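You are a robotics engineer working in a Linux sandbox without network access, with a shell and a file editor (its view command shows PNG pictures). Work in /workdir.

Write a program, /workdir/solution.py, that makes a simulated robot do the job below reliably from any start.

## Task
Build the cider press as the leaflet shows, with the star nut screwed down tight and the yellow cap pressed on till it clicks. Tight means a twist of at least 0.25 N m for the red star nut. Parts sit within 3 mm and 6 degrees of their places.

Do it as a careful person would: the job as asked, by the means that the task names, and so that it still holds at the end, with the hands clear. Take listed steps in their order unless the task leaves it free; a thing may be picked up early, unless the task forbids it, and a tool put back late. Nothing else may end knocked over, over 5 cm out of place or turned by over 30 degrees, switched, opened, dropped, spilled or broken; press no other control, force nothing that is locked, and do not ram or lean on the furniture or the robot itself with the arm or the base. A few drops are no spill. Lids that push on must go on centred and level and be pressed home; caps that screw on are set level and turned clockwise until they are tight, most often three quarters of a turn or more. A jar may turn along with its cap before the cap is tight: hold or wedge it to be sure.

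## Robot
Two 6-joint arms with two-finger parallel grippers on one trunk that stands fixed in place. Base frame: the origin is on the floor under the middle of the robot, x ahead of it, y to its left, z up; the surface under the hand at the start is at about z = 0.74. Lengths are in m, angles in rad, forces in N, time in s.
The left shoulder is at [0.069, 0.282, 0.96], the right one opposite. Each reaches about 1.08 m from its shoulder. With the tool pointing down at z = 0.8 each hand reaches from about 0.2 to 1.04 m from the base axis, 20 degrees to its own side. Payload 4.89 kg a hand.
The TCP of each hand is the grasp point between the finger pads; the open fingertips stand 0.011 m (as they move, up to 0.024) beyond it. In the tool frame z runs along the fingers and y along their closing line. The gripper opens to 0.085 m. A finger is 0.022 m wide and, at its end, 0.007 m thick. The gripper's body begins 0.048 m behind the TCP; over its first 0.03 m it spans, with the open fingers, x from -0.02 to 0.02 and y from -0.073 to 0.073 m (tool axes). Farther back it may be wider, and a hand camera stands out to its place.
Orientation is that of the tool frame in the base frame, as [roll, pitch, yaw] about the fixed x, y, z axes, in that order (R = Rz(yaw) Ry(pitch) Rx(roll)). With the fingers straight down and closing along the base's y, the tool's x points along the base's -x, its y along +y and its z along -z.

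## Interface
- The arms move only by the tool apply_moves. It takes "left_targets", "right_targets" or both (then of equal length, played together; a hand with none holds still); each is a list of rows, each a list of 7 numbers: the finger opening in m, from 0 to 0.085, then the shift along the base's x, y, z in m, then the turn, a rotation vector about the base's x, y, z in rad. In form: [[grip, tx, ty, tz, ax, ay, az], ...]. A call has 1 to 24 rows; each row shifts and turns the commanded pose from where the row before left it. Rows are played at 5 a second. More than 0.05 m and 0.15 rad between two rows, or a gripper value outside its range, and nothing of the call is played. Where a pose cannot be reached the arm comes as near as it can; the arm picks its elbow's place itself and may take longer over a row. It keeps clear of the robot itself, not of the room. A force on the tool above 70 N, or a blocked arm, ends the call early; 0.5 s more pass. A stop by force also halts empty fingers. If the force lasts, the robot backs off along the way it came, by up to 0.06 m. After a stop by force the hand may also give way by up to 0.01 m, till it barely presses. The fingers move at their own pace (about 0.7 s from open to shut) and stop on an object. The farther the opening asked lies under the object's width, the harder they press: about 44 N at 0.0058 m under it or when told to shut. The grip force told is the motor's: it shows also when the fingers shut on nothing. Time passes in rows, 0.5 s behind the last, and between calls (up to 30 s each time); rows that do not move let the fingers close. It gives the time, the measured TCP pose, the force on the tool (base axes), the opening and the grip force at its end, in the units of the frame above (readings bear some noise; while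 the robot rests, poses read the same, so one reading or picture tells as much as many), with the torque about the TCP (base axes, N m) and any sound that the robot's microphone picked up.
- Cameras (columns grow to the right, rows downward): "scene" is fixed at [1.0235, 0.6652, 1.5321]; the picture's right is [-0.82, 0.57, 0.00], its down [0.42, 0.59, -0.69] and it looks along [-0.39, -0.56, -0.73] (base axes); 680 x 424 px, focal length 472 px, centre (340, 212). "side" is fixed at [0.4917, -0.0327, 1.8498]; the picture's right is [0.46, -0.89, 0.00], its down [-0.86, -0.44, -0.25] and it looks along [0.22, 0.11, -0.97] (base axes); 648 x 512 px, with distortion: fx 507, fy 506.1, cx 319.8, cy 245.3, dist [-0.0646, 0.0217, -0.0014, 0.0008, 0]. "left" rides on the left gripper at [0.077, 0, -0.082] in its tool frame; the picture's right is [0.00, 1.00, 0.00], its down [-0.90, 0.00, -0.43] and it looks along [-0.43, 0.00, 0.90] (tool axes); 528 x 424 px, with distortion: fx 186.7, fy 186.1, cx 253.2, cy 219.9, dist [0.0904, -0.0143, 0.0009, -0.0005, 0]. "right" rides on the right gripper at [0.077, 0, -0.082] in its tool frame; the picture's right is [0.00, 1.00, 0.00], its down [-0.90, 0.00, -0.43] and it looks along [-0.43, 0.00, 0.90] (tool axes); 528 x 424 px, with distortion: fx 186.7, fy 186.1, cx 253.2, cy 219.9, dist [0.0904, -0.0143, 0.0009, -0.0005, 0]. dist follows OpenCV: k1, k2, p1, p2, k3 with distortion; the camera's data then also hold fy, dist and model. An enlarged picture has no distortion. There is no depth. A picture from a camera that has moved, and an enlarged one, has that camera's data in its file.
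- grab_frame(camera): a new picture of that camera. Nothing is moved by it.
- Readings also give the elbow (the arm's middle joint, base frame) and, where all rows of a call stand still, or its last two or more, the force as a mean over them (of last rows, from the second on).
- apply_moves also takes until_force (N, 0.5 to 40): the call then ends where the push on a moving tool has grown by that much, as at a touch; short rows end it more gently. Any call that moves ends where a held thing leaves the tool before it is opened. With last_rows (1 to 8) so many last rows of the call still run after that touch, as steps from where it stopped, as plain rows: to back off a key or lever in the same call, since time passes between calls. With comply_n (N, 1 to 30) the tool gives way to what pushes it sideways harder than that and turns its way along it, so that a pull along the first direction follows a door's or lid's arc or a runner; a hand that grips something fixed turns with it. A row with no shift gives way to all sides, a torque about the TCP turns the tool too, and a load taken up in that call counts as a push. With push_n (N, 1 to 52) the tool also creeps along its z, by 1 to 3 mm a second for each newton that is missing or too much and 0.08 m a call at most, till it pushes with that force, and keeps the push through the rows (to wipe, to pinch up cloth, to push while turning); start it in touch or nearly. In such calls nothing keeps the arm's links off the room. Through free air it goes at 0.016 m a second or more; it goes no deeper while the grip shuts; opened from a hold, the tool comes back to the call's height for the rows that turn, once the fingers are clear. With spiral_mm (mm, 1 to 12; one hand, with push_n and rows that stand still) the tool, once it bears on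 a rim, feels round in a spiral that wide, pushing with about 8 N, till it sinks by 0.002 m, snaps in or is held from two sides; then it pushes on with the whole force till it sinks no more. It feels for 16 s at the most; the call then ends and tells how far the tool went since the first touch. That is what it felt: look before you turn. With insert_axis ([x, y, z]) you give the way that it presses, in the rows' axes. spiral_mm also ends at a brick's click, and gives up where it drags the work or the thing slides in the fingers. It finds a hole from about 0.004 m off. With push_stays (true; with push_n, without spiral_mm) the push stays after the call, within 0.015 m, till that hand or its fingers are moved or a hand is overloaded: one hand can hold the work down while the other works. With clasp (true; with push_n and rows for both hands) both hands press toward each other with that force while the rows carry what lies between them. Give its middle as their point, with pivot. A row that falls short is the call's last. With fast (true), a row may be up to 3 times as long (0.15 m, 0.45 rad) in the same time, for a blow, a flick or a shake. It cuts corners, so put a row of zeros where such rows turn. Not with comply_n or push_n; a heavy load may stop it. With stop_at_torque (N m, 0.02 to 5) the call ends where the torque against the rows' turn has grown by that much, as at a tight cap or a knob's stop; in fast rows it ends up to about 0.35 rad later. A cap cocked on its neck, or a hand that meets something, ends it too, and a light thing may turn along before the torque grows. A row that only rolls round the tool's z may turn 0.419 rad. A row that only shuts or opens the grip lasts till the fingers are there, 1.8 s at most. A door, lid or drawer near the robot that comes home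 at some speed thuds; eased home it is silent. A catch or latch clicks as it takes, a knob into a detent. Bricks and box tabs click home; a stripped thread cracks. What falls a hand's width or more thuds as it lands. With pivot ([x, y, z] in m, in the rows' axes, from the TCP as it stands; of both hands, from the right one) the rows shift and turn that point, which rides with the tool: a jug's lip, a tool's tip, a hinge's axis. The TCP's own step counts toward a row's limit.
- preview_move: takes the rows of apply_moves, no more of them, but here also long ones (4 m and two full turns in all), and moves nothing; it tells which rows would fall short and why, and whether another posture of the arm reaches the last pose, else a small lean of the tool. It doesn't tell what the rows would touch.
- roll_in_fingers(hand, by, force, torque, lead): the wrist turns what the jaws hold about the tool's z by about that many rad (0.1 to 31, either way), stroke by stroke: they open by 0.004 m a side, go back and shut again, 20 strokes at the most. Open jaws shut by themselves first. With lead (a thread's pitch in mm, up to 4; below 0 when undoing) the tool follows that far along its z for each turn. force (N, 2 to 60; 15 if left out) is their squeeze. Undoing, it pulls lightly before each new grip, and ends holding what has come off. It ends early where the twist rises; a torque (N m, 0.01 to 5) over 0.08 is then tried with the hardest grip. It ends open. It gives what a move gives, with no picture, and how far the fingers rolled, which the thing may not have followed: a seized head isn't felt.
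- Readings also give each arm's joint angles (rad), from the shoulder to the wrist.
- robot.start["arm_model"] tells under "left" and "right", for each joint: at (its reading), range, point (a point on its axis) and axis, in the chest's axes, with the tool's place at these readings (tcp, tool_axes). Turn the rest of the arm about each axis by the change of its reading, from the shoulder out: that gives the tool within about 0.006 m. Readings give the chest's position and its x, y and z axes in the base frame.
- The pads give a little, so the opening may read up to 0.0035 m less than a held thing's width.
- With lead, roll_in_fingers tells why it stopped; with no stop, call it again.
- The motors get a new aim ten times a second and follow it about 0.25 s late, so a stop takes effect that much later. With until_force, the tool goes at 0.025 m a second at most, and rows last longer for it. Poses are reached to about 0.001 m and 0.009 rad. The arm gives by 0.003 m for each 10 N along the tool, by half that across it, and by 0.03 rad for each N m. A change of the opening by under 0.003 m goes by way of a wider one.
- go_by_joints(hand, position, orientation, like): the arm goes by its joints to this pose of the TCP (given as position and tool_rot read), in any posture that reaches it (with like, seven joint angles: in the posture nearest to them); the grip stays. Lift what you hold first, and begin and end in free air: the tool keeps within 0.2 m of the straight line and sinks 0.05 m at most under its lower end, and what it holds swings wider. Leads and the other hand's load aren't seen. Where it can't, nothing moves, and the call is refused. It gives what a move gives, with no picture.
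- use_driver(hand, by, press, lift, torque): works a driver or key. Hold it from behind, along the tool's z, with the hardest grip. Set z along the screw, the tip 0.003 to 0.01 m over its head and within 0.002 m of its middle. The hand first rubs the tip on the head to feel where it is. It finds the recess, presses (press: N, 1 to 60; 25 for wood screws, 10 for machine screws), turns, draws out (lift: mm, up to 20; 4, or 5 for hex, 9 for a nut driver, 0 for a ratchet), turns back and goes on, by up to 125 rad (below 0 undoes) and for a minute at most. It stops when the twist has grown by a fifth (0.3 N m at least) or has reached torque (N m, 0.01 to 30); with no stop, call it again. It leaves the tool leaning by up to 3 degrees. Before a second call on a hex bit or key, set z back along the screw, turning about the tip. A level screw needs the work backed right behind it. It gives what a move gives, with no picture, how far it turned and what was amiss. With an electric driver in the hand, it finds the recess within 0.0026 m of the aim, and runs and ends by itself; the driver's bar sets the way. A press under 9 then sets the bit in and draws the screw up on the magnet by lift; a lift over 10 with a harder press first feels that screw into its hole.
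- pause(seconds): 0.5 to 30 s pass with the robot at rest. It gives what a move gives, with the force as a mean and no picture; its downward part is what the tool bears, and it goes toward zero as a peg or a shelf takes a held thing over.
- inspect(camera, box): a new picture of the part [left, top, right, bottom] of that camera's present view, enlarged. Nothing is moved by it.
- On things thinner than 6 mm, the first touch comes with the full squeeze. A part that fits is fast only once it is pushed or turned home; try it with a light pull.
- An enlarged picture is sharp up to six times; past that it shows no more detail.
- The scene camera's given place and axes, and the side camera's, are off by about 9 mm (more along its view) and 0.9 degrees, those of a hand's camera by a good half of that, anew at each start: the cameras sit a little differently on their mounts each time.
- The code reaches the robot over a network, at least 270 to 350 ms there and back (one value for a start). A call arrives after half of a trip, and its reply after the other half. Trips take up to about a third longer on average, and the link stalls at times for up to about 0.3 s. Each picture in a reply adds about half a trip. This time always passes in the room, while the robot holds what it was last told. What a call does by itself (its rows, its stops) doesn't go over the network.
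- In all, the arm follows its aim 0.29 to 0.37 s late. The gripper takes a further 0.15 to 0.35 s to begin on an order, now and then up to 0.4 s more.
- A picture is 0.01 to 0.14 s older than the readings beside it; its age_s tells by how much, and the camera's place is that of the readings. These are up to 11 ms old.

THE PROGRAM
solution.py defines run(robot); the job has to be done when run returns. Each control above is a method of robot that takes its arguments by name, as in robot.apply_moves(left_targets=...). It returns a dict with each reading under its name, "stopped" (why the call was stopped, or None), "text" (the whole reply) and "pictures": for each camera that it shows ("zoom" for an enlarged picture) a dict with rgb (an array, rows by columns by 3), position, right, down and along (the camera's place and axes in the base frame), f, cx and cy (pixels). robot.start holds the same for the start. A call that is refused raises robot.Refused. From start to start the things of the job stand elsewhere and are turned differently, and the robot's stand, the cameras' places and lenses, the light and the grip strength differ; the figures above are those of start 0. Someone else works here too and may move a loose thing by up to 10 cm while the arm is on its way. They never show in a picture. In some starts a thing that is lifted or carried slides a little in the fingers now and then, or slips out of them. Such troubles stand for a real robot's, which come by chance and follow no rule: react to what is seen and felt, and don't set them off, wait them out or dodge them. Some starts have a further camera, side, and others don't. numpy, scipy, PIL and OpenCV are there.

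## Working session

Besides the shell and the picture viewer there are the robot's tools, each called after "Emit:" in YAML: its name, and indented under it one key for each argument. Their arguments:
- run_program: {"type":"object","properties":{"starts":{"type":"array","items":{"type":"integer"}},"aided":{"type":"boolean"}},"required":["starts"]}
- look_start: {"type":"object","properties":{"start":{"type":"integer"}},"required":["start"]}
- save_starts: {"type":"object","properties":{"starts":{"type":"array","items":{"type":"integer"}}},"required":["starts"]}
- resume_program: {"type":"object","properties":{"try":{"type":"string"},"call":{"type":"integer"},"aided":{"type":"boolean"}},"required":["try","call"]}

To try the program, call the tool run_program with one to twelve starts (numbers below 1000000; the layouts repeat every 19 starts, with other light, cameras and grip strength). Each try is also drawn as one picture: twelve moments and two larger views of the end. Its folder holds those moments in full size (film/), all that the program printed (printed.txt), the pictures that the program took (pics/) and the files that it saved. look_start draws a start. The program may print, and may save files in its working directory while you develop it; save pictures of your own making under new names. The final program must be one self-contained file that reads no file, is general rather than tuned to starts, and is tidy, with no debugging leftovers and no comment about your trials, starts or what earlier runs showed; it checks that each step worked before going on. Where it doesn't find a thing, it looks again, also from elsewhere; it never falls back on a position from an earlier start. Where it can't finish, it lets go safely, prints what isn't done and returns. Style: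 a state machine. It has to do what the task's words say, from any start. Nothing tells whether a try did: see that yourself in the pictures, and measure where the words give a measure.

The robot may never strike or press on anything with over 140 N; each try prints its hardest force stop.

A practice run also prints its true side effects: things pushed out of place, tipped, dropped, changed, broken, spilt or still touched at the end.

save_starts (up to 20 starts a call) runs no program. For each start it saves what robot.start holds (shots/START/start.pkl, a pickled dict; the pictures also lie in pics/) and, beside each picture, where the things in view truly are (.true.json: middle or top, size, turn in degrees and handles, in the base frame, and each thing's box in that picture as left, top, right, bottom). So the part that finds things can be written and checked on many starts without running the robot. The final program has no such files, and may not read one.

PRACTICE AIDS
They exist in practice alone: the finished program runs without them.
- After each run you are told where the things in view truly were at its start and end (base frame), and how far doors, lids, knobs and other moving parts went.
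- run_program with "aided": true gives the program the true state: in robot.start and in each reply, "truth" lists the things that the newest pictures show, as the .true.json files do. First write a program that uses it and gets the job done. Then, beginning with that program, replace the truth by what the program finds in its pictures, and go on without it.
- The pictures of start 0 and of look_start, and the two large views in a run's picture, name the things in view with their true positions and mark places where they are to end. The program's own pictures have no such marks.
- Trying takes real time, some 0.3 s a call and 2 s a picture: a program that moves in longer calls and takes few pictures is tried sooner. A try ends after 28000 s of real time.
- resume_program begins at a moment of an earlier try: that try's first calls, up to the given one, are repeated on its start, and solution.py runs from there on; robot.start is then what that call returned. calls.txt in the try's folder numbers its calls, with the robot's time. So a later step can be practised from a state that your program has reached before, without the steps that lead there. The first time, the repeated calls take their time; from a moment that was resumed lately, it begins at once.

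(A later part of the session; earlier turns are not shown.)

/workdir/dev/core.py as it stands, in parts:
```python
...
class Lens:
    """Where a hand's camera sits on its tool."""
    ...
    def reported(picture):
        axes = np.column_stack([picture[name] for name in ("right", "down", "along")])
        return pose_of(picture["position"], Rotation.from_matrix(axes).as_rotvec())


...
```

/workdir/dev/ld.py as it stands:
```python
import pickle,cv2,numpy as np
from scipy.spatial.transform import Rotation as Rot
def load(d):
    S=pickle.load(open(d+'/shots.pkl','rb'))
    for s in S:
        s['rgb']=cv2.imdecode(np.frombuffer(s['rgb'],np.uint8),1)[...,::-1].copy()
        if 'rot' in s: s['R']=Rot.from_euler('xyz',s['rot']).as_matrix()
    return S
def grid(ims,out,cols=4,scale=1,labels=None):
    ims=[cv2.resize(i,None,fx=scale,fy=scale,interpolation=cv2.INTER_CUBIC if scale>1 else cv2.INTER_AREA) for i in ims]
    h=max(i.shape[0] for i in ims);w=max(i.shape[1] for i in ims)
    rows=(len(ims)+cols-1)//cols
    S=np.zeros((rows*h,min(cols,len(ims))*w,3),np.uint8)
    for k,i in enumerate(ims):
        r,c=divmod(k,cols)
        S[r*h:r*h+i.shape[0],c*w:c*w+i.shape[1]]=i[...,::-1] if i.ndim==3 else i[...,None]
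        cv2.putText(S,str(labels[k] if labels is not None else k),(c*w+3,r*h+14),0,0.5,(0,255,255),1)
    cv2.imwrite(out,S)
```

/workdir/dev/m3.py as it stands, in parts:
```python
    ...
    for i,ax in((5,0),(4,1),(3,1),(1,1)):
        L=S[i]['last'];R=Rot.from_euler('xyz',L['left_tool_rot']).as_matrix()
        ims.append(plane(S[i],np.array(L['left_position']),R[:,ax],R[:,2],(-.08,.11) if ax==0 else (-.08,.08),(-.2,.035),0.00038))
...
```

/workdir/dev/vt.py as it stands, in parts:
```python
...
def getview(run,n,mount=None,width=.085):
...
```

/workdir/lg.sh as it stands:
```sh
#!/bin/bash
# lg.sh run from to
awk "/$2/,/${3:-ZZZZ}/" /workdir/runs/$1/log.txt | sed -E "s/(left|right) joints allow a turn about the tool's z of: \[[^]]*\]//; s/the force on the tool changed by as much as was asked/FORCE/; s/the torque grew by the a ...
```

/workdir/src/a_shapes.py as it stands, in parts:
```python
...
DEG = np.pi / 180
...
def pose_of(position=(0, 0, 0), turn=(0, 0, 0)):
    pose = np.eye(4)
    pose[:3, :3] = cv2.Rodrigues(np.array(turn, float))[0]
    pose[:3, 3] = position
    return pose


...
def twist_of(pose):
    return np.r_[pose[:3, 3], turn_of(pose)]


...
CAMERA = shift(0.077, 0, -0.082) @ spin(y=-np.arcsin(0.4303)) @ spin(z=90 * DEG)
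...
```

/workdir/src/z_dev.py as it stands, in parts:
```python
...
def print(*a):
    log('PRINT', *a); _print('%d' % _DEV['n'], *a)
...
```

```bash
cd /workdir; cat src/e_steps.py src/f_job.py
```

```text
# ---------------------------------------------------------------- steps and grasps

Grasp = namedtuple("Grasp", "tool width opening early cost")
Move = namedtuple("Move", "arm grasp turn seat")


def grasps(at, width, depth, tilts, headings=(0,), slack=0.014, early=0.0, cost=0.0):
    """Ways to pinch a part from above, with the pads' hold centred below a point of its top.

    A positive tilt points the fingers along the heading, with the camera low behind them.
    early is how far above its seat the part has to be let go.
    """
    pad = np.array(list(itertools.product(np.linspace(-0.011, 0.011, 12), [0], np.linspace(-0.037, 0, 20))))
    found = []
    for heading, tilt in itertools.product(headings, tilts):
        hand = spin(y=-tilt * DEG) @ DOWN
        points = carry(hand, pad + (0, 0, fingertip(width)))
        rise = -depth - points[:, 2].min()
        along = -points[points[:, 2] + rise < 0, 0].mean()
        found.append(Grasp(pose_of(at, (0, 0, heading * DEG)) @ shift(along, 0, rise) @ hand,
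                           width, min(OPEN, width + slack), early, cost + abs(tilt) / 60))
    return found


class Step:
    """A part, its seat and how it gets there.

    turns is the number of turns about its axis that look alike, entries the heights
    above the seat at which it may first touch something, and gate the shift from the
    seat to where it is brought first, clear of everything.
    """

    def __init__(self, name, body, seat, turns, entries, grasps, gate=None):
        self.name, self.body, self.seat, self.entries, self.grasps = name, body, seat, entries, grasps
        self.gate = shift(z=entries[0] + 0.01) if gate is None else gate
        self.round = turns is None
        self.turns = around(turns or 18)


def leaflet_steps():
    slanted = (0, 15, -15, 30, -30)
    stave_grasps = [grasp for along in (0.0, 0.004, -0.004) for grasp in grasps(
        (0, along, 0.1), 0.011, 0.02, (30, 36, 42, -30, -36, -42), [90], slack=0.010, cost=50 * abs(along))]

    def threaded(name, body, height, turns, grasps, *entries):
        return Step(name, body, shift(z=height), turns, [SPINDLE_TOP - height, SHOULDER + 0.002 - height, *entries], grasps)

    return [
        Step("strainer", STRAINER, SPOUT @ shift(z=0.0345), None, [0.0205, 0.01],
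             grasps((0, 0, 0.0335), 0.012, 0.012, slanted)),
        Step("foot ring", FOOT, shift(z=FLOOR), 10, [0.006],
             grasps((0.061, 0, 0.016), 0.022, 0.0125, (-36, -42, 36, 42), (90, -90), slack=0.01, early=0.0035),
             shift(z=0.183)),
        *(Step("stave", STAVE, slot @ shift(z=FLOOR), 2, [0.016], stave_grasps, shift(0.02, 0, 0.112))
          for slot in SLOTS),
        Step("top hoop", HOOP, shift(z=0.132), 2, [0.013],
             grasps((0.089, 0, 0.016), 0.018, 0.013, slanted, (0, 180)), shift(z=0.096)),
        threaded("pressing plate", PLATE, 0.061, None,
                 grasps((0, 0, 0.089), 0.034, 0.024, (24, 30, 36, -24, -30, -36), slack=0.01, early=0.002), 0.087),
        threaded("pressure block", BLOCK, 0.150, 2, grasps((0, 0, 0.022), 0.036, 0.015, slanted)),
        threaded("thrust ring", THRUST, 0.172, None, grasps((0, 0, 0.010), 0.034, 0.008, slanted)),
        threaded("star nut", NUT, 0.182, 4, grasps((0, 0, 0.0215), 0.076, 0.014, [0], early=0.01)),
        threaded("yellow cap", CAP, 0.206, None, grasps((0, 0, 0.018), 0.0196, 0.014, slanted, early=0.001))]


def awkwardness(joints):
    elbow, pitch, lean, roll = joints[2:]
    return (0.15 * abs(roll) + 2 * max(0, abs(roll) - 2.4) + 3 * max(0, 0.6 - elbow)
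            + 3 * max(0, elbow - 2.3) + 0.3 * abs(lean) + 0.5 * max(0, pitch))


def easiest(arm, grasp, poses, rise, scene):
    """The cost and the number of the pose at which the arm can best hold a part."""
    options = []
    for number, pose in enumerate(poses):
        postures = [arm.solve(shift(z=height) @ pose @ grasp.tool) for height in (0, rise)]
        if all(joints is not None for joints in postures):
            options.append((max(map(awkwardness, postures)), number, postures[0]))
    best = (np.inf, None)
    for cost, number, joints in sorted(options, key=lambda option: option[0]):
        if cost < best[0]:
            room = min(arm.room(joints, scene, width, 0.005) for width in (grasp.width, grasp.opening))
            if room > 0.0003:
                best = min(best, (cost + 250 * (0.005 - room), number))
    return best


def plan_move(arms, step, start, seat, scene, barred=()):
    """Chooses the arm, the grasp and the turns at which a part is taken and seated."""
    best, least = None, np.inf
    for arm, grasp in sorted(itertools.product(arms, step.grasps), key=lambda pair: pair[1].cost):
        cost = grasp.cost + 2 * max(0, -arm.side * start[1, 3]) + 2 * sum(
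            arm is move.arm and grasp is move.grasp for move in barred)
        if cost >= least:
            continue
        seats = [seat @ turn for turn in step.turns]
        placing, seated = easiest(arm, grasp, [shift(z=grasp.early) @ pose for pose in seats],
                                  step.gate[2, 3] - grasp.early, scene)
        if cost + placing >= least:
            continue
        picking, taken = easiest(arm, grasp, [start @ turn for turn in step.turns], 0.05, scene)
        if cost + placing + picking < least:
            best, least = Move(arm, grasp, step.turns[taken], step.turns[seated]), cost + placing + picking
    return best


# ---------------------------------------------------------------- the job

RECOGNISED = 0.5
TIGHT = 0.42


class Job:
    """The state machine. Each state is a method that returns the next state."""

    def __init__(self, robot):
        self.rig = Rig(robot)
        self.steps = leaflet_steps()
        self.pan, self.rack, self.leaflet = Thing(PAN), Thing(RACK), Thing(LEAFLET)
        self.parts = {step.body: Thing(step.body) for step in self.steps if step.body is not STAVE}
        self.turns = {step.body: None if step.round else len(step.turns) for step in self.steps} | {RACK: 2, PAN: 1}
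        self.racked, self.built = [], []
        self.step = self.part = self.move = None
        self.tries = 0

    def run(self):
        state = self.survey
        while state:
            try:
                state = state()
            except Trouble as trouble:
                print(f"{self.step.name if self.step else 'survey'}: {trouble}")
                state = self.recover

    # What is where

    def scene(self, *without):
        things = [self.pan, self.rack, self.leaflet, *self.built, *self.racked, *self.parts.values()]
        return [thing for thing in dict.fromkeys(things) if thing.pose is not None and thing not in without]

    def track(self, views, things, freedom, span, extra=(), least=0.45):
        """Fits things as one to the views and moves them there if they are recognised."""
        origin = things[0].pose
        found = fit(views, Group(origin, things), origin, freedom, span, [*self.scene(*things), *extra])
        if found.score < least or found.seen < 20:
            return False
        for thing in things:
            thing.pose = found.pose @ inv(origin) @ thing.pose
        return True

    def park(self, *arms):
        moves = {arm: arm.rows_to(arm.rest, self.scene()) for arm in arms if norm(gap(arm.pose, arm.rest)[:3]) > 0.05}
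        if moves:
            self.rig.play(moves)

    def sweep(self, turn=0.0):
        """Pictures of the whole table, taken by both hands from above."""
        views = []
        for x, y, z, lean in ((0.52, 0.17, 1.14, 0.12), (0.71, 0.19, 1.16, -0.2), (0.73, 0.47, 1.16, -0.2), (0.52, 0.47, 1.14, 0.12)):
            self.rig.play({arm: arm.rows_to(shift(x, y * arm.side, z) @ spin(y=lean) @ spin(z=turn * arm.side) @ DOWN,
                                            self.scene()) + [np.zeros(6)] for arm in self.rig.arms})
            for arm in self.rig.arms:
                views.append(arm.picture(carry(arm.pose @ CAMERA, np.array([(-0.6, -0.8, 1), (0.6, 0.14, 1)]))))
        return views

    # States

    def survey(self):
        self.rig.play({arm: [np.r_[0, 0, 0.04, 0, 0, 0]] * 2 for arm in self.rig.arms})
        self.views = self.sweep()
        found = Plan(self.views, 0.05).detect(PAN, 1, [])
        if found.score < 0.4:
            raise Trouble("the pan is not in sight")
        self.pan.pose = found.pose
        return self.calibrate

    def calibrate(self):
        for arm in self.rig.arms:
            views = [arm.look_at(self.pan.pose[:3, 3] + (0, 0, FLOOR), 0.14, height - FLOOR, self.scene(), turn, lean)
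                     for turn, height, lean in ((0.0, 0.33, 0.0), (1.7, 0.27, 0.1), (0.0, 0.26, 0.35), (-1.7, 0.27, 0.1))]
            self.pan.pose, score = calibrate(views, self.pan.pose, [])
            self.park(arm)
            print("calibration", np.round(score, 2))
        return self.take_stock

    def take_stock(self):
        score, pose = Plan(self.views, 0.0).leaflet()
        if score > RECOGNISED:
            self.leaflet.pose = pose
        plan = Plan(self.views, 0.015)
        for thing in (self.rack, *(self.parts[body] for body in (FOOT, HOOP, PLATE, BLOCK, NUT, THRUST, CAP, STRAINER))):
            found = plan.detect(thing.body, self.turns[thing.body], self.scene())
            if found.score > RECOGNISED:
                thing.pose = found.pose
                if thing is self.rack:
                    self.racked = [Thing(STAVE, thing.pose @ slot) for slot in RACK_SLOTS]
        left = self.rig.arms[0].base[:2]
        self.steps[2:12] = sorted(self.steps[2:12], key=lambda step: -norm((self.pan.pose @ step.seat)[:2, 3] - left))
        return self.next_step

    def next_step(self):
        if not self.steps:
            return self.finish
        self.step, self.tries = self.steps.pop(0), 0
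        if self.step.body is STAVE:
            self.part = min(self.racked, key=lambda thing: norm(thing.pose[:2, 3] - self.rig.arms[0].base[:2]))
        else:
            self.part = self.parts[self.step.body]
        return self.pick if self.part.pose is not None else self.find

    def seat(self):
        """Where the present part belongs."""
        if self.step.body is STAVE and self.parts[FOOT] in self.built:
            return self.parts[FOOT].pose @ shift(z=-FLOOR) @ self.step.seat
        return self.pan.pose @ self.step.seat

    def find(self):
        arm = self.move.arm if self.move else self.rig.arms[0]
        thing = self.rack if self.part in self.racked else self.part
        place = np.r_[(arm.pose if thing.pose is None else thing.pose)[:2, 3], TABLE]
        lost = [thing, *self.racked] if thing is self.rack else [thing]
        views = [arm.look_at(place, 0.2, 0.3, self.scene(), turn, lean) for turn, lean in ((0, 0), (1.7, 0.2), (-1.7, 0.2))]
        found = Plan(views[:1], 0.015).detect(thing.body, self.turns[thing.body], self.scene(*lost))
        if found.score < RECOGNISED:
            self.tries = 99
            thing.pose = None
            raise Trouble("not found")
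        if thing is self.rack:
            change = min((found.pose @ turn @ inv(thing.pose) for turn in around(2)), key=lambda pose: abs(yaw_of(pose)))
            for thing in lost:
                thing.pose = change @ thing.pose
        else:
            thing.pose = found.pose
        return self.pick

    def pick(self):
        step, part = self.step, self.part
        self.move = move = plan_move(self.rig.arms, step, part.pose, self.seat(), self.scene(part))
        if move is None:
            raise Trouble("no grasp is in reach")
        arm, grasp = move.arm, move.turn @ move.grasp.tool
        self.park(*(other for other in self.rig.arms if other is not arm))
        arm.grip = move.grasp.opening
        arm.travel(shift(z=0.045) @ part.pose @ grasp, self.scene())
        things = [self.rack, *self.racked] if part in self.racked else [part]
        view = arm.picture(part.outline(0.03 if part in self.racked else 0.012))
        if not self.track([view], things, lying(0.003, 0 if step.round else 0.04, 0.0007), 0.006, least=0.4):
            raise Trouble("it is not where it was")
        if part in self.racked:
            self.track([view], [part], (0.0005, 0.0005, 0, 0.01, 0.01, 0.005), 0.002)
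        arm.glide(shift(z=0.027) @ part.pose @ grasp, rest=0)
        if arm.feel_down([0.027], 8):
            raise Trouble("the fingers met something on their way down")
        arm.set_grip(0.0)
        if abs(arm.width - move.grasp.width + 0.0005) > 0.0025:
            raise Trouble("the fingers did not close on it")
        error = twist_of(inv(arm.pose) @ part.pose @ grasp) * (1, 0, 1, 0, 1, 0)
        arm.take(step.body, pose_of(error[:3], error[3:]) @ inv(move.grasp.tool))
        part.pose = None
        if part in self.racked:
            self.racked.remove(part)
        arm.glide(shift(z=0.03) @ arm.pose, pace=0.3, rest=0)
        return self.place

    def aim(self, offset):
        """The tool's pose that holds the part at this offset from its seat."""
        return self.seat() @ offset @ self.move.seat @ inv(self.move.arm.hold)

    def height(self):
        arm = self.move.arm
        return (arm.pose @ arm.hold)[2, 3] - self.seat()[2, 3]

    def review(self):
        """Looks how the part sits in the fingers and where the press stands."""
        arm, body = self.move.arm, self.step.body
        held = Thing(body, arm.pose @ arm.hold)
        around_seat = carry(self.pan.pose, np.c_[polygon(0.08, 12), np.full(12, 0.06 if body is not CAP else 0.1)])
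        view = arm.picture(np.r_[held.outline(0.008), around_seat])
        held.pose = view.tool @ arm.hold
        pads = view.tool @ shift(z=fingertip(arm.width) - 0.008)
        firm, slid = (fit([view], body, held.pose, freedom, span, self.scene(), pads) for freedom, span in (
            ((0.0006, 0.0004, 0.0004, 0.006, 0.008, 0.006), 0.002), ((0.004, 0.0004, 0.004, 0.008, 0.08, 0.008), 0.012)))
        found = slid if slid.score > max(0.55, firm.score + (0.08 if firm.seen > 68 else 0.25)) else firm
        if found.score > 0.45:
            held.pose, arm.hold = found.pose, inv(view.tool) @ found.pose
        if not self.track([view], [self.pan, *self.built], (0.001, 0.001, 0.0006, 0.002, 0.002, 0.01), 0.004, [held], 0.35):
            raise Trouble("the press is not where it was")
        if body is STAVE and self.parts[FOOT] in self.built:
            self.track([view], [self.parts[FOOT]], lying(0.0005, 0.01), 0.001, [held])

    def place(self):
        step, arm = self.step, self.move.arm
        arm.travel(self.aim(step.gate), self.scene())
        if step.gate[2, 3] > step.entries[0] + 0.012:
            self.review()
            arm.glide(self.aim(shift(z=step.entries[0] + 0.01)), pace=0.6)
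        for offset in ((0, 0), (0, 0), (1.5, 0), (-1.5, 0), (0, 1.5), (0, -1.5)):
            self.review()
            aim = self.aim(shift(*np.divide(offset, 1000), step.entries[0] + 0.003))
            arm.glide(aim)
            if step.body is CAP:
                return self.press
            if self.lower(gap(arm.pose, aim)[:2] * 0.8):
                return self.screw if step.body is NUT else self.release
            arm.glide(self.aim(shift(z=step.entries[0] + 0.004)), pace=0.5)
        raise Trouble("it does not go onto its seat")

    def lower(self, aside):
        """Lowers the part along its way, slowly where it may touch; true if it got to the end."""
        step, arm, early = self.step, self.move.arm, self.move.grasp.early
        for _ in range(4):
            height, steps = self.height(), []
            while height > early - 0.006:
                nearest = min(height - entry for entry in (*step.entries, early, -1) if height > entry - 0.004)
                steps.append(0.0015 if nearest < 0.0045 else min(0.04, nearest - 0.003))
                height -= steps[-1]
            arm.feel_down(steps, 6, aside)
            if self.height() < early + 0.002:
                return True
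            if self.height() > step.entries[0] - 0.002:
                return False
            aside = arm.reading("contact_force")[:2] / 6000
        return False

    def screw(self):
        arm = self.move.arm
        for _ in range(14):
            roll = arm.solve(arm.pose, slack=0.5)[5]
            count = int(np.ceil((roll + 2.6) / 0.3))
            stop = arm.play([(0, 0, 0, 0, 0, -(roll + 2.6) / count)] * count, push_n=5, stop_at_torque=0.2)
            if stop:
                break
            arm.load = None
            arm.set_grip(OPEN)
            back = np.floor((2.75 - arm.solve(arm.pose, slack=0.5)[5]) / (np.pi / 2)) * np.pi / 2
            nut = arm.pose @ arm.hold
            arm.glide(shift(z=0.022) @ arm.pose, rest=0)
            arm.play([(0, 0, 0, 0, 0, back / 12)] * 12 + [np.zeros(6)])
            self.part.pose = nut @ spin(z=back)
            self.track([arm.picture(self.part.outline(0.01))], [self.part], lying(0.001, 0.03, 0.002), 0.004)
            arm.glide(self.part.pose @ inv(arm.hold), pace=0.5)
            arm.set_grip(0.0)
            self.part.pose = None
        return self.tighten

    def tighten(self):
        arm = self.move.arm
        for _ in range(12):
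            twist = abs(arm.reading("wrist_torque")[2])
            if twist > TIGHT:
                break
            arm.play([(0, 0, 0, 0, 0, -0.005)] * 3 + [np.zeros(6)] * 3, push_n=10)
        return self.release

    def press(self):
        arm = self.move.arm
        arm.feel_down([0.0015] * 12, 5)
        arm.play([np.zeros(6)] * 5, push_n=20, spiral_mm=3, insert_axis=[0, 0, -1])
        arm.play([np.zeros(6)] * 5, push_n=25)
        return self.release

    def release(self):
        arm = self.move.arm
        arm.let_go(self.move.grasp.opening)
        self.part.pose = self.seat() @ (self.move.seat if self.step.body is not FOOT else np.eye(4))
        if self.step.body is NUT:
            self.part.pose = self.seat() @ spin(z=yaw_of(inv(self.seat()) @ arm.pose @ arm.hold))
        arm.glide(shift(z=0.05) @ arm.pose, pace=0.5)
        return self.check

    def check(self):
        arm, part = self.move.arm, self.part
        view = arm.picture(part.outline(0.015))
        self.track([view], [part], (0.0007, 0.0007, 0.002, 0.015, 0.015, 0 if self.step.round else 0.02), 0.004)
        self.built.append(part)
        return self.next_step

    def recover(self):
        self.tries += 1
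        for arm in self.rig.arms:
            if arm.load:
                self.tries = 99
            if arm.load or arm.grip < 0.01:
                arm.let_go(min(OPEN, arm.width + 0.012))
        if self.move and self.move.arm.pose[2, 3] < 1.0:
            self.move.arm.glide(shift(z=0.06) @ self.move.arm.pose)
        return self.find if self.tries < 4 else self.next_step

    def finish(self):
        self.park(*self.rig.arms)


def run(robot):
    Job(robot).run()
```

```bash
cd /workdir; cat src/z_dev.py; cat dev/vt.py; ls runs | tail -12
```

```text
# ================= development only =================
import re, pickle, time, traceback, base64, zlib
np.set_printoptions(precision=2, suppress=True, linewidth=200)
_LOG = []
_FITS = []
_BODIES = {v: k for k, v in list(globals().items()) if isinstance(v, Body)}
_DEV = dict(n=0, clock=0, truth=[], job=None, setup=None, resume=None)
_print = print
def log(*a):
    _LOG.append(' '.join(map(str, a)))
def print(*a):
    log('PRINT', *a); _print('%d' % _DEV['n'], *a)
def _p(p):
    return '[%.1f %.1f %.1f y%.1f l%.1f]' % (*(p[:3, 3] * 1e3), yaw_of(p) / DEG, lean_of(p) / DEG)
def _tw(t):
    return '(%.1f %.1f %.1f | %.1f %.1f %.1f)' % (*(t[:3] * 1e3), *(t[3:] / DEG))
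class _Robot:
    def __init__(s, r):
        s.r, s.start, s.Refused = r, r.start, r.Refused
    def __getattr__(s, name):
        def call(**kw):
            _DEV['n'] += 1
            rep = getattr(s.r, name)(**kw)
            if rep.get('truth') is not None and rep.get('pictures'): _DEV['truth'] = rep['truth']
            if name == 'inspect':
                if _DEV['n'] < 4: log(list(rep))
                return rep
            for h in ('left', 'right'):
                if h + '_targets' in kw or kw.get('hand') == h:
                    rows = np.array(kw.get(h + '_targets', [[0] * 7]))
                    opts = {k: v for k, v in kw.items() if 'targets' not in k}
                    text = rep['text']
                    extra = ' '.join(l for l in text.split('\n') if not l.startswith(('left_', 'right_', 'chest', 'clock')) and 'joints allow' not in l)
                    extra = extra.replace('the force on the tool changed by as much as was asked', 'FORCE').replace('the torque grew by the amount asked', 'TORQUE').replace('stopped in ', '')
                    extra = re.sub(r'; the commanded pose[^.]*?(\.\s|$)', ' ', re.sub(r'\((left|right) hand\)', '', extra))[:200]
                    log('  #%d t%.0f %s %s n%d g%.0f sum%s %s -> %s w%.1f gf%.0f F%s T%s %s' % (
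                        _DEV['n'], rep['clock'], name[:5], h[0], len(rows), rows[-1, 0] * 1e3, _tw(rows[:, 1:].sum(0)), opts or '',
                        np.round(np.array(rep[h + '_position']) * 1e3, 1), rep[h + '_width'] * 1e3, rep[h + '_grasp_force'],
                        np.array(rep[h + '_contact_force']), np.array(rep[h + '_wrist_torque']), extra))
            _DEV['clock'] = rep.get('clock', 0)
            return rep
        return call
_view_init = View.__init__
def _vi(s, *a):
    _view_init(s, *a); s.n = _DEV['n']
View.__init__ = _vi
_group_init = Group.__init__
def _gi(s, origin, things):
    _group_init(s, origin, things); s.items = [(_BODIES[b], inv(origin) @ p) for b, p in things]
Group.__init__ = _gi
_fit = fit
_TN = dict(PAN='pan', FOOT='foot', STAVE='stave', HOOP='hoop', PLATE='plate', BLOCK='block', THRUST='thrust')
def fit(views, body, pose, freedom, span, scene=(), frame=None):
    f = _fit(views, body, pose, freedom, span, scene, frame)
    items = getattr(body, 'items', None) or [(_BODIES[body], np.eye(4))]
    name = items[0][0]
    _FITS.append(dict(views=[(v.n, v.lens.mount, v.width) for v in views], items=items, start=pose, pose=f.pose, score=f.score, freedom=freedom, span=span,
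                      frame=frame, scene=[(_BODIES[b], p) for b, p in scene], state=_DEV.get('state')))
    if _DEV.get('state') not in ('survey', 'calibrate', 'take_stock'):
        tr = ''
        c = carry(f.pose, globals()[name].middle)
        T = [t for t in _DEV['truth'] if name in _TN and _TN[name] in t['name'] and views[-1].n == _DEV['n']]
        if T:
            t = min(T, key=lambda t: norm(t['centre'] - c)); tr = 'truth-fit %s yaw %s tilt %s' % (np.round((t['centre'] - c) * 1e3, 1), t['yaw'], t['tilt'])
        d = gap(pose, f.pose) if frame is None else twist_of(inv(frame) @ f.pose @ inv(pose) @ frame)
        log('  #%d fit %s%s s%.2f n%d %s d%s %s' % (views[0].n, name, '+%d' % (len(items) - 1) if len(items) > 1 else '', f.score, f.seen, _p(f.pose), _tw(d), tr))
    return f
_feel = Arm.feel_down
def _fd(s, *a):
    r = _feel(s, *a); j = _DEV['job']
    if s.load and j.step:
        log('     height %.1f off %s' % (j.height() * 1e3, _tw(gap(j.seat() @ j.move.seat, s.pose @ s.hold))))
    return r
Arm.feel_down = _fd
def _wrap(name):
    f = getattr(Job, name)
    def g(s):
        _DEV['state'] = name
        log('== %s %s  #%d t%.0f cpu%.0f' % (name, s.step.name if s.step else '', _DEV['n'], _DEV['clock'], time.process_time()))
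        r = f(s)
        if name in ('take_stock', 'calibrate'):
            log([(_BODIES[t.body], None if t.pose is None else _p(t.pose)) for t in (s.pan, s.rack, s.leaflet, *s.parts.values())])
            log([_tw(twist_of(inv(CAMERA) @ a.lens.mount)) for a in s.rig.arms])
            if name == 'take_stock' and _DEV['setup']: return _DEV['setup'](s) or r
        return r
    g.__name__ = name
    setattr(Job, name, g)
for _n in ('survey', 'calibrate', 'take_stock', 'next_step', 'find', 'pick', 'place', 'screw', 'press', 'release', 'check', 'recover', 'finish', 'tighten', 'push_home', 'put_down', 'inspect_press', 'give_up'):
    if hasattr(Job, _n): _wrap(_n)
_plan = plan_move
def plan_move(*a, **k):
    m = _plan(*a, **k)
    if m: log('  plan', m.arm.name, 'tilt %.0f w%.0f early %.1f' % (np.degrees(np.arcsin(-m.grasp.tool[2, 0])), m.grasp.width * 1e3, m.grasp.early * 1e3))
    return m
def run(robot):
    try:
        job = _DEV['job'] = Job(_Robot(robot))
        job.run()
    except Exception:
        print(traceback.format_exc()[-900:])
    finally:
        _print('end t%.0f calls %d' % (_DEV['clock'], _DEV['n']))
        open('log.txt', 'w').write('\n'.join(_LOG) + '\n')
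        pickle.dump(_FITS, open('fits.pkl', 'wb'))
from core import *
from ld import load,grid
import time,pickle,json
np.set_printoptions(precision=2,suppress=True,linewidth=170)
def mkviews(S,lenses=None):
    lenses=lenses or {h:Lens() for h in('left','right')}
    V=[]
    for s in S:
        v=View(s,lenses[s['hand']],min(.085,s.get('width',.085))); v.s=s; V.append(v)
    return V,lenses
def draw(v,items,scene=(),k=2):
    im=cv2.resize(((np.clip(np.exp(v.levels[0])-10,0,255)/255.)**.7*255).astype(np.uint8),None,fx=k,fy=k,interpolation=cv2.INTER_CUBIC)
    for body,pose in items:
        P,T,N,c,w=v.visible_edges(body,pose,[x for x in list(scene)+list(items) if x[1] is not pose])
        for u,ww in zip(v.project(P),w): cv2.circle(im,tuple(int(a) for a in np.round((u*k+(k-1)/2)*4)),5,(0,255,0) if ww>.9 else (0,255,255) if ww>.5 else (0,80,255),-1,cv2.LINE_AA,shift=2)
    return im
def show(p): return f"{p[0,3]*1e3:.2f} {p[1,3]*1e3:.2f} {p[2,3]*1e3:.2f} yaw {yaw_of(p)/DEG:.2f} lean {lean_of(p)/DEG:.2f}"
from scipy.spatial import cKDTree
def resid(items,body,span=.002,scene=lambda p:()):
    """items: (view,pose). Per shape and level: outward and upward correction of the model in mm."""
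    pts=[(k,r) for k,s in enumerate(body.shapes) for r in s.edges(.001)]
    tree=cKDTree([r[:3] for k,r in pts]); G={}
    for v,pose in items:
        e=v.measure(body,pose,scene(pose),span)
        if e is None: continue
        R=e.response; o=np.arange(-15,16)[None]*e.steps[:,None]
        pk=np.zeros_like(R); pk[:,1:-1]=np.tanh(2*R[:,1:-1])*(R[:,1:-1]>=R[:,:-2])*(R[:,1:-1]>R[:,2:])
        b=np.clip((pk*np.exp(-.5*(o/span*1.3)**2)).argmax(1),1,29); i=np.arange(len(b))
        a,m,c=R[i,b-1],R[i,b],R[i,b+1]; off=o[i,b]+np.clip((c-a)/(4*m-2*a-2*c+1e-9),-.5,.5)*e.steps
        loc=carry(inv(pose),e.points); n=e.normals@pose[:3,:3]
        for j,t in enumerate(tree.query(loc)[1]):
            k,r=pts[t]; lvl='top' if r[8]>.9 else 'low' if r[8]<-.9 else 'side'
            wall=r[9:12] if lvl!='side' else unit(r[6:9]+r[9:12])
            if m[j]>.1: G.setdefault((k,lvl,float(e.weights[j])),[]).append((n[j]@wall,n[j][2],off[j],m[j]))
    for key in sorted(G):
        g=np.array(G[key])
        if len(g)<12: continue
        x=least_squares(lambda x:np.r_[g[:,:2]@x-g[:,2]*1e3,x*[.1,.3]],[0.,0],loss='cauchy',f_scale=.3).x
        print(key,len(g),'out %.2f up %.2f'%tuple(x),'med %.2f mad %.2f resp %.2f'%(np.median(g[:,2])*1e3,np.median(abs(g[:,:2]@x-g[:,2]*1e3)),np.median(g[:,3])))
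import core,glob
def getview(run,n,mount=None,width=.085):
    calls=[int(l.split()[0]) for l in open(f'/workdir/runs/{run}/calls.txt') if 'inspect' in l]
    files=sorted(glob.glob(f'/workdir/runs/{run}/pics/*_zoom.json'),key=lambda p:int(p.split('/')[-1].split('_')[0]))
    d=files[calls.index(n)-(len(calls)-len(files))][:-5]
    J=json.load(open(d+'.json')); pic={k:np.array(v) if isinstance(v,list) else v for k,v in J.items()}
    pic['rgb']=cv2.imread(d+'.png')[...,::-1].copy()
    L=mount if isinstance(mount,Lens) else Lens()
    if mount is not None and not isinstance(mount,Lens): L.mount=mount
    v=View(pic,L,width); v.n=n; return v
def fits(run): return pickle.load(open(f'/workdir/runs/{run}/fits.pkl','rb'))
def B(n): return getattr(core,n)
def sheet(run,ns,out='/workdir/s1.png',cols=3,scale=.6,raw=False):
    F=fits(run); ims=[]
    for n in ns:
        fs=[f for f in F if f['views'][0][0]==n]
        if not fs: ims.append(draw(getview(run,n),[])); continue
        best={}
        for f in fs:
            k=f['items'][0][0]
            if k not in best or f['score']>best[k]['score']+.06: best[k]=f
        f=fs[0]; v=getview(run,*f['views'][0])
        ims.append(draw(v,[] if raw else [(B(b),f['pose']@p) for f in best.values() for b,p in f['items']],[]))
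    grid(ims,out,cols,scale,ns)
005_start35
006_start0
006_start1
006_start16
006_start4
006_start5
006_start6
007_start24
008_start20
008_start32
008_start38
008_start54
```

```bash
cd /workdir; ./lg.sh 008_start38 '== pick pressing plate' '== pick pressure' | cut -c1-230 | head -70
```

```text
== pick pressing plate #232 t547 cpu80
 plan right tilt 24 w34 early 2.0
 #233 t552 r n16 g44 sum(-35.2 -372.6 -74.8 | 18.5 -20.3 -92.1) -> [ 717.9 -365. 877.6] w44.5 gf0 F[-0.5 0.5 0.2] T[-0.02 -0.01 -0.04] 
 #234 fit PLATE s0.88 n265 [722.5 -364.9 740.9 y0 l0.0] d(0.4 -0.1 0.9 | 0 0 0) truth-fit [ 0.5 -1.1 -0.4] yaw -106.0 tilt 0
 #235 t554 r n1 g44 sum(0.1 0.1 -18.5 | 0.2 0 -0.2) -> [ 718.1 -364.7 859.1] w44.5 gf0 F[-0.4 -0.5 0.2] T[0. 0.02 0. ] 
 #236 t556 r n1 g44 sum(0 0 -27.0 | 0 0 0) {'until_force': 8} -> [ 716.9 -364.5 830.6] w44.5 gf0 F[-0.6 -0.9 0. ] T[0.01 0.02 0. ] 
 #237 t559 r n1 g0 sum(0 0 0 | 0 0 0) -> [ 717.1 -364.7 830.7] w33.5 gf35 F[-0.7 0.1 0.7] T[0.02 0. 0.02] 
 #238 t561 r n4 g0 sum(0 0 30.0 | 0 0 0) -> [ 718. -364.9 860.4] w33.5 gf35 F[ 0.2 -0.2 -2. ] T[-0.01 0. 0.01] 
== place pressing plate #238 t561 cpu81
 #239 t567 r n24 g0 sum(24.5 459.1 196.6 | -0.2 -0.2 34.2) -> [ 743.3 93.7 1057.6] w33.5 gf35 F[ 0. 0. -1.1] T[-0.02 0. -0.04] 
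 #240 fit PLATE s0.57 n240 [751.9 98.7 964.6 y34.0 l1.0] d(-0.9 -0.3 -1.4 | 0.4 0.7 -0.2) truth-fit [-4. -2.4 2. ] yaw -72.0 tilt 1
 #240 fit PLATE s0.82 n236 [748.5 97.0 967.7 y34.0 l0.6] d(1.8 0 -6.0 | 0.2 0.2 -0.1) truth-fit [-0.4 -0.5 -1.2] yaw -72.0 tilt 1
 #240 fit PAN+13 s0.67 n809 [746.7 97.4 741.4 y-85.9 l0.1] d(-0.5 0 0.3 | 0.1 0 0.1) truth-fit [ 0.9 -0.4 -1.4] yaw -86.0 tilt 0
 #241 t570 r n2 g0 sum(2.3 2.5 -12.2 | 0.7 0 0.1) -> [ 745.5 96.4 1044.7] w33.5 gf35 F[-0.2 0.3 -1.7] T[ 0.02 -0.01 0. ] 
 #242 t575 r n13 g0 sum(0.1 -0.2 -68.8 | 0 0 0) {'until_force': 6} -> [744.5 95.4 979.9] w33.5 gf34 F[-0.9 -2.2 -3.7] T[ 0. -0.1 0.04] row 13 : FORCE 
 height 92.5 off (-0.9 -0.9 92.5 | 0.1 -0.1 -0.1)
 #243 t577 r n14 g0 sum(-0.2 -0.4 -135.0 | 0 0 0) {'until_force': 6} -> [744.8 95.3 980.8] w33.5 gf35 F[-1. -0.8 -0.7] T[-0.05 -0.03 0. ] row 4 : FORCE 
 height 93.4 off (-0.6 -1.0 93.4 | 0.1 -0.1 -0.1)
 #244 t580 r n14 g0 sum(-0.2 -0.1 -135.9 | 0 0 0) {'until_force': 6} -> [744. 94.9 965.4] w33.5 gf35 F[-2.1 -3.7 -2.8] T[-0.08 0.01 0. ] row 7 : FORCE 
 height 78.0 off (-1.4 -1.8 78.0 | -0.2 -0.1 -0.3)
 #245 t581 r n8 g0 sum(-0.3 -0.6 -120.5 | 0 0 0) {'until_force': 6} -> [743.7 94.6 963.2] w33.5 gf35 F[-2.8 -3.2 -2.8] T[-0.08 0.04 -0.01] row 1 : FORCE 
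 height 75.8 off (-2.0 -2.1 75.8 | -0.2 0.1 0)
 #246 t583 r n6 g0 sum(1.9 1.6 83.2 | 0.2 -0.1 0) -> [ 747.4 98.5 1046.9] w33.5 gf35 F[ 0.4 -0.1 -1.2] T[-0.02 0. -0.05] 
 #247 fit PLATE s0.73 n236 [748.5 100.1 957.2 y34.1 l2.7] d(1.1 -0.1 -0.5 | 0.2 3.1 -0.1) truth-fit [ 0.7 -0.2 -0.7] yaw -70.0 tilt 3
 #247 fit PLATE s0.82 n237 [748.2 99.8 957.1 y34.2 l3.5] d(0.8 -0.1 -0.1 | 0.3 3.9 -0.2) truth-fit [ 0.5 -0.3 -0.5] yaw -70.0 tilt 3
 #247 fit PAN+13 s0.68 n768 [746.6 97.4 741.5 y-85.8 l0.2] d(-0.1 -0.1 0.1 | 0.1 0 0.1) truth-fit [ 0.9 -0.2 -1.5] yaw -86.0 tilt 0
 #248 t586 r n2 g0 sum(-1.9 -2.9 -1.6 | 2.2 -2.9 0) -> [ 745.4 95.1 1045.4] w33.5 gf34 F[ 0.4 -0.8 -1.2] T[ 0. 0.01 -0.02] 
 #249 t591 r n13 g0 sum(0.1 0.4 -69.6 | 0 0 0) {'until_force': 6} -> [744.5 94.5 981.8] w33.0 gf35 F[-3. -1.9 -4.8] T[-0.06 -0.04 -0.02] row 13 : FORCE 
 height 94.5 off (-0.8 -1.6 94.5 | -0.1 0 0)
 #250 t594 r n14 g0 sum(-0.5 -0.3 -137.0 | 0 0 0) {'until_force': 6} -> [743.8 94.2 975.7] w33.0 gf35 F[-0.1 -0.4 -1.2] T[ 0.01 -0.04 -0.01] row 7 : FORCE 
 height 88.4 off (-0.9 -1.7 88.4 | 0.1 -0.4 0)
 #251 t595 r n12 g0 sum(0 -0.1 -130.9 | 0 0 0) {'until_force': 6} -> [743.9 94.3 974.6] w33.0 gf35 F[-2.8 -0.7 -0.9] T[ 0.01 -0.17 -0.03] row 4 : FORCE 
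 height 87.3 off (-1.2 -2.0 87.3 | -0.2 -0.2 0)
 #252 t598 r n11 g0 sum(-0.5 -0.1 -129.8 | 0 0 0) {'until_force': 6} -> [743.3 93.9 954.6] w33.0 gf34 F[-3.5 -1.5 -3.7] T[-0.03 0.02 -0.03] row 4 : FORCE 
 height 67.3 off (-2.4 -2.5 67.3 | -0.2 0.2 0)
 #253 t600 r n7 g0 sum(2.2 1.7 91.7 | 0.2 -0.2 0) -> [ 747. 96.5 1048.1] w33.0 gf35 F[ 0.6 0. -1.3] T[0.01 0. 0.02] 
 #254 fit PLATE s0.78 n240 [750.3 100.9 958.8 y34.1 l1.4] d(0.6 0.1 -0.1 | -0.3 1.8 0.2) truth-fit [ 0.7 -1.1 -0.3] yaw -68.0 tilt 2
 #254 fit PLATE s0.79 n240 [750.2 100.8 958.8 y34.2 l1.7] d(0.3 0 0.1 | -0.3 2.1 0.2) truth-fit [ 0.5 -1.1 -0.3] yaw -68.0 tilt 2
 #254 fit PAN+13 s0.68 n858 [746.6 97.6 741.5 y-85.8 l0.2] d(0 0.2 0 | 0 0 0) truth-fit [ 0.9 -0.4 -1.5] yaw -86.0 tilt 0
 #255 t603 r n2 g0 sum(-1.1 -2.3 -2.9 | 0.5 -1.3 0) -> [ 744.6 93.9 1044.6] w33.0 gf34 F[ 0.5 0.9 -1. ] T[-0.02 -0.01 -0.02] 
 #256 t608 r n13 g0 sum(1.0 0.2 -68.9 | 0 0 0) {'until_force': 6} -> [745.1 94.3 987.5] w33.0 gf35 F[-4.3 -0.8 -7.3] T[0.03 0.03 0.01] row 12 : FORCE 
 height 100.3 off (-1.2 -2.2 100.3 | -0.2 0.5 -0.1)
 #257 t609 r n14 g0 sum(-0.7 -0.1 -142.8 | 0 0 0) {'until_force': 6} -> [744.5 94.3 984.1] w33.0 gf35 F[-3.3 -1.7 -4.6] T[ 0.04 -0.05 0.01] row 2 : FORCE 
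 height 96.9 off (-1.2 -2.1 96.9 | -0.1 0.1 0)
 #258 t612 r n14 g0 sum(-0.5 -0.3 -139.4 | 0 0 0) {'until_force': 6} -> [743.7 93. 974.6] w33.0 gf34 F[-1.3 -0.4 -1.8] T[ 0.01 0.04 -0.04] row 7 : FORCE 
 height 87.4 off (-1.9 -3.3 87.4 | -0.1 0.1 0)
 #259 t614 r n11 g0 sum(-0.2 -0.1 -129.9 | 0 0 0) {'until_force': 6} -> [743.4 93.4 968.2] w33.0 gf35 F[-3.5 -0.8 -2.5] T[-0.03 0.13 0. ] row 4 : FORCE 
 height 81.0 off (-2.4 -2.9 81.0 | 0 0.2 0)
 #260 t616 r n6 g0 sum(2.4 2.3 78.0 | 0 -0.2 0) -> [ 746.8 96.3 1046. ] w33.0 gf35 F[ 0.3 -0.1 -2. ] T[0.03 0.02 0.02] 
 #261 fit PLATE s0.79 n240 [750.5 100.4 957.4 y34.2 l1.3] d(0.4 0.1 -0.1 | -0.2 1.7 0.1) truth-fit [ 0.5 -0.8 -0.9] yaw -67.0 tilt 2
 #261 fit PLATE s0.81 n240 [750.5 100.4 957.4 y34.2 l1.9] d(-0.1 0 0.3 | -0.3 2.2 0.1) truth-fit [ 0.2 -0.9 -0.8] yaw -67.0 tilt 2
 #261 fit PAN+13 s0.69 n851 [746.5 97.7 741.5 y-85.8 l0.2] d(-0.1 0.1 0 | 0 0 0) truth-fit [ 0.9 -0.4 -1.5] yaw -86.0 tilt 0
 #262 t619 r n2 g0 sum(-1.2 0.8 -0.9 | 0.8 -1.1 0.1) -> [ 745.2 96.8 1045.7] w33.0 gf34 F[ 0.4 0.2 -0.9] T[-0.02 0.02 0. ] 
 #263 t624 r n13 g0 sum(0.3 0.2 -68.6 | 0 0 0) {'until_force': 6} -> [745.6 95.3 995.8] w33.0 gf34 F[-1.8 -1.7 -2.2] T[ 0.07 -0.11 -0.02] row 13 : FORCE 
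 height 108.7 off (-0.1 -1.1 108.7 | -0.1 0.2 -0.1)
 #264 t625 r n14 g0 sum(-0.3 -0.3 -151.2 | 0 0 0) {'until_force': 6} -> [745.5 95.4 995.6] w33.0 gf35 F[-2.6 -1.7 -1.6] T[ 0.01 -0.09 -0.05] row 1 : FORCE 
 height 108.5 off (-0.2 -1.0 108.5 | -0.1 0.2 -0.1)
 #265 t627 r n14 g0 sum(-0.4 -0.3 -151.0 | 0 0 0) {'until_force': 6} -> [745.5 95.4 994.7] w33.0 gf35 F[-4.1 -2.8 -1.1] T[-0.05 -0.07 -0.01] row 1 : FORCE 
 height 107.6 off (-0.3 -1.0 107.6 | -0.2 0.2 -0.1)
 #266 t628 r n14 g0 sum(-0.7 -0.5 -150.1 | 0 0 0) {'until_force': 6} -> [745.2 95.4 993.5] w33.0 gf34 F[-3.9 -2.7 -2.8] T[-0.02 -0.08 -0.01] row 1 : FORCE 
 height 106.4 off (-0.7 -1.2 106.4 | -0.3 0.3 -0.1)
 #267 t630 r n5 g0 sum(0.5 0.2 52.6 | 0.3 -0.3 0.1) -> [ 746.3 97.4 1048.3] w33.0 gf36 F[-0.1 0.1 -0.6] T[0. 0.02 0.01] 
 #268 fit PLATE s0.71 n240 [748.8 101.1 959.5 y34.6 l2.2] d(0.8 0 -0.2 | 0.1 2.6 -0.1) truth-fit [ 0.6 -0.7 -0.9] yaw -66.0 tilt 4
 #268 fit PLATE s0.79 n242 [748.5 101.0 959.5 y34.6 l3.4] d(-0.1 -0.1 0.5 | 0.1 3.8 -0.1) truth-fit [ 0.1 -1.1 -0.9] yaw -66.0 tilt 4
 #268 fit PAN+13 s0.70 n815 [746.5 97.6 741.4 y-85.9 l0.3] d(0 -0.1 -0.1 | 0 0 -0.1) truth-fit [ 0.9 -0.3 -1.4] yaw -86.0 tilt 0
 #269 t633 r n2 g0 sum(0 -2.6 -3.5 | 1.8 -3.0 -0.5) -> [ 746.4 94.1 1044.6] w33.0 gf35 F[ 0.3 0. -2.7] T[-0.02 0.02 -0.01] 
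 #270 t638 r n13 g0 sum(-0.1 0.6 -69.3 | 0 0 0) {'until_force': 6} -> [744.7 94.4 995.9] w33.0 gf35 F[-2.9 -0.2 -4.8] T[ 0.12 0. -0.04] row 12 : FORCE 
 height 109.1 off (-0.2 -1.0 109.1 | 0 0.3 0)
 #271 t640 r n14 g0 sum(-0.5 0 -151.6 | 0 0 0) {'until_force': 6} -> [745. 94.4 995.1] w33.0 gf35 F[-5.2 -1.6 -3.9] T[0.06 0.06 0.03] row 1 : FORCE 
 height 108.3 off (0 -1.1 108.3 | -0.1 0.4 -0.1)
```

```bash
cd /workdir; cat > dev/t13.py <<'E'
from vt import *
import os
for s in range(19):
    st=pickle.load(open(f'/workdir/shots/{s}/start.pkl','rb'))
    out=[]
    for h in ('left','right'):
        P=pose_of(st[h+'_position'],Rotation.from_euler('xyz',st[h+'_tool_rot']).as_rotvec())
        t=twist_of(inv(CAMERA)@inv(P)@Lens.reported(st['pictures'][h]))
        out.append((np.round(t[:3]*1e3,1),np.round(t[3:]/DEG,2),round(st['pictures'][h]['f'])))
    print(s,*out)
v=getview('008_start38',247); print(v.tool[:3,3]*1e3)
v=getview('008_start38',254); print(v.tool[:3,3]*1e3)
v=getview('008_start38',234); print(v.tool[:3,3]*1e3)
E
cd dev; python3 t13.py; ./../lg.sh 008_start38 '== take_stock' '== pick' | cut -c1-600
```

```text
0 (array([-0.6, -0.2, -0.5]), array([0.01, 0.05, 0.06]), 187) (array([-0.6,  0.2,  0.7]), array([-0.02,  0.05,  0.04]), 187)
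1 (array([-1.2,  0.2, -0.7]), array([-0.05,  0.02, -0.1 ]), 187) (array([-0.1,  0.3,  0.9]), array([-0.06,  0.01, -0.04]), 187)
2 (array([ 0.7,  0.2, -0.1]), array([ 0.04, -0.1 ,  0.02]), 187) (array([-0.2, -0.4, -0.1]), array([ 0.04, -0.1 ,  0.03]), 187)
3 (array([ 0.3, -0.6, -0.8]), array([-0.04, -0.04, -0.03]), 187) (array([-0.6,  0.1,  0.6]), array([-0.02,  0.06, -0.02]), 187)
4 (array([-0.8,  1. , -0.1]), array([-0.01, -0.03, -0.04]), 187) (array([0.8, 0.3, 0.6]), array([-0.03,  0.  , -0.13]), 187)
5 (array([-0. , -0.3, -0.6]), array([-0.1 , -0.02,  0.03]), 187) (array([-0.4,  0.2,  0.8]), array([-0.16,  0.04, -0.05]), 187)
6 (array([0.3, 0.8, 0. ]), array([-0.03, -0.03, -0.05]), 187) (array([ 0.2, -0.8,  0.4]), array([-0.06, -0.02, -0.05]), 187)
7 (array([-0.3,  0.6,  0.2]), array([-0.08,  0.05, -0.07]), 187) (array([ 0.6, -0.1,  0.6]), array([-0.08,  0.08,  0.01]), 187)
8 (array([-0.9,  0.1, -0.3]), array([-0.1 ,  0.12,  0.08]), 187) (array([-0.2,  0.1,  0.6]), array([-0.09,  0.12,  0.07]), 187)
9 (array([ 0.5, -0.7, -0.7]), array([-0.04,  0.07, -0.03]), 187) (array([-0.9, -0.3,  0.5]), array([-0.02,  0.06,  0.06]), 187)
10 (array([-0.7,  0.4, -0.2]), array([-0.03, -0.11, -0.  ]), 187) (array([0.2, 0.7, 1.1]), array([-0.01, -0.08, -0.04]), 187)
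11 (array([ 0.5,  0.9, -0.2]), array([0.04, 0.04, 0.08]), 187) (array([ 0.3, -0.6,  0.4]), array([ 0.05, -0.05,  0.12]), 187)
12 (array([ 0.5, -0.3, -0.5]), array([-0.06,  0.07, -0.08]), 187) (array([-0.2, -0.5,  0.2]), array([-0.04,  0.01, -0.1 ]), 187)
13 (array([0.8, 0.4, 0.2]), array([ 0.05, -0.03, -0.04]), 187) (array([ 0.1, -0.5, -0. ]), array([ 0.09, -0.07,  0.04]), 187)
14 (array([-0.8,  0.5,  0. ]), array([ 0.  ,  0.05, -0.1 ]), 187) (array([0.3, 0.1, 0.5]), array([ 0.02,  0.04, -0.05]), 187)
15 (array([0.5, 0.8, 3. ]), array([-0.06, -0.08,  0.03]), 187) (array([ 0.6, -0.6,  0.5]), array([-0.06, -0.  ,  0.  ]), 187)
16 (array([ 0.6,  1.1, -0.2]), array([-0.01,  0.03,  0.04]), 187) (array([ 0.5, -0.5,  0.2]), array([-0.01,  0.02,  0.12]), 187)
17 (array([ 0.6,  0.4, -0.1]), array([-0.04,  0.04, -0.06]), 187) (array([-0.3, -0.4,  0.2]), array([-0.04, -0.04, -0.1 ]), 187)
18 (array([ 0.1, -0.6, -0.9]), array([ 0.08, -0.04, -0.09]), 187) (array([-0.5, -0. ,  0.5]), array([ 0.08,  0.02, -0.15]), 187)
[ 751.15  101.68 1041.84]
[ 751.05  100.36 1043.59]
[ 722.74 -364.32  872.42]
== take_stock #32 t82 cpu16
[('PAN', '[747.1 97.7 740.9 y-85.9 l0.1]'), ('RACK', '[712.0 406.4 740.0 y98.6 l0.0]'), ('LEAFLET', '[926.0 -184.0 740.0 y-1.7 l0.0]'), ('STRAINER', '[610.2 -89.3 740.0 y0 l0.0]'), ('FOOT', '[518.6 296.5 740.0 y31.5 l0.0]'), ('HOOP', '[774.8 -108.6 740.0 y171.5 l0.0]'), ('PLATE', '[722.1 -364.8 740.0 y0 l0.0]'), ('BLOCK', '[560.1 43.7 740.0 y61.1 l0.0]'), ('THRUST', '[562.2 -160.8 740.0 y0.0 l0.0]'), ('NUT', '[574.5 -257.8 740.0 y10.2 l0.0]'), ('CAP', '[868.4 262.0 740.0 y0 l0.0]')]
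['(2.2 -1.5 8.9 | -0.2 -0.3 0)', '(3.8 6.7 -20.4 | 0 0.1 0.2)']
== next_step #32 t82 cpu34
== pick strainer #32 t82 cpu34
```

Emit:
save_starts:
  starts: [19,20,21,24,25,27,32,33,35,38,54]

```text
shots/19: start.pkl, pics/000_scene.true.json, pics/000_right.true.json, pics/000_left.true.json, pics/000_side.true.json
shots/20: start.pkl, pics/000_scene.true.json, pics/000_right.true.json, pics/000_left.true.json, pics/000_side.true.json
shots/21: start.pkl, pics/000_scene.true.json, pics/000_right.true.json, pics/000_left.true.json, pics/000_side.true.json
shots/24: start.pkl, pics/000_scene.true.json, pics/000_right.true.json, pics/000_left.true.json, pics/000_side.true.json
shots/25: start.pkl, pics/000_scene.true.json, pics/000_right.true.json, pics/000_left.true.json, pics/000_side.true.json
shots/27: start.pkl, pics/000_scene.true.json, pics/000_right.true.json, pics/000_left.true.json, pics/000_side.true.json
shots/32: start.pkl, pics/000_scene.true.json, pics/000_right.true.json, pics/000_left.true.json, pics/000_side.true.json
shots/33: start.pkl, pics/000_scene.true.json, pics/000_right.true.json, pics/000_left.true.json, pics/000_side.true.json
shots/35: start.pkl, pics/000_scene.true.json, pics/000_right.true.json, pics/000_left.true.json, pics/000_side.true.json
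shots/38: start.pkl, pics/000_scene.true.json, pics/000_right.true.json, pics/000_left.true.json, pics/000_side.true.json
shots/54: start.pkl, pics/000_scene.true.json, pics/000_right.true.json, pics/000_left.true.json, pics/000_side.true.json
```

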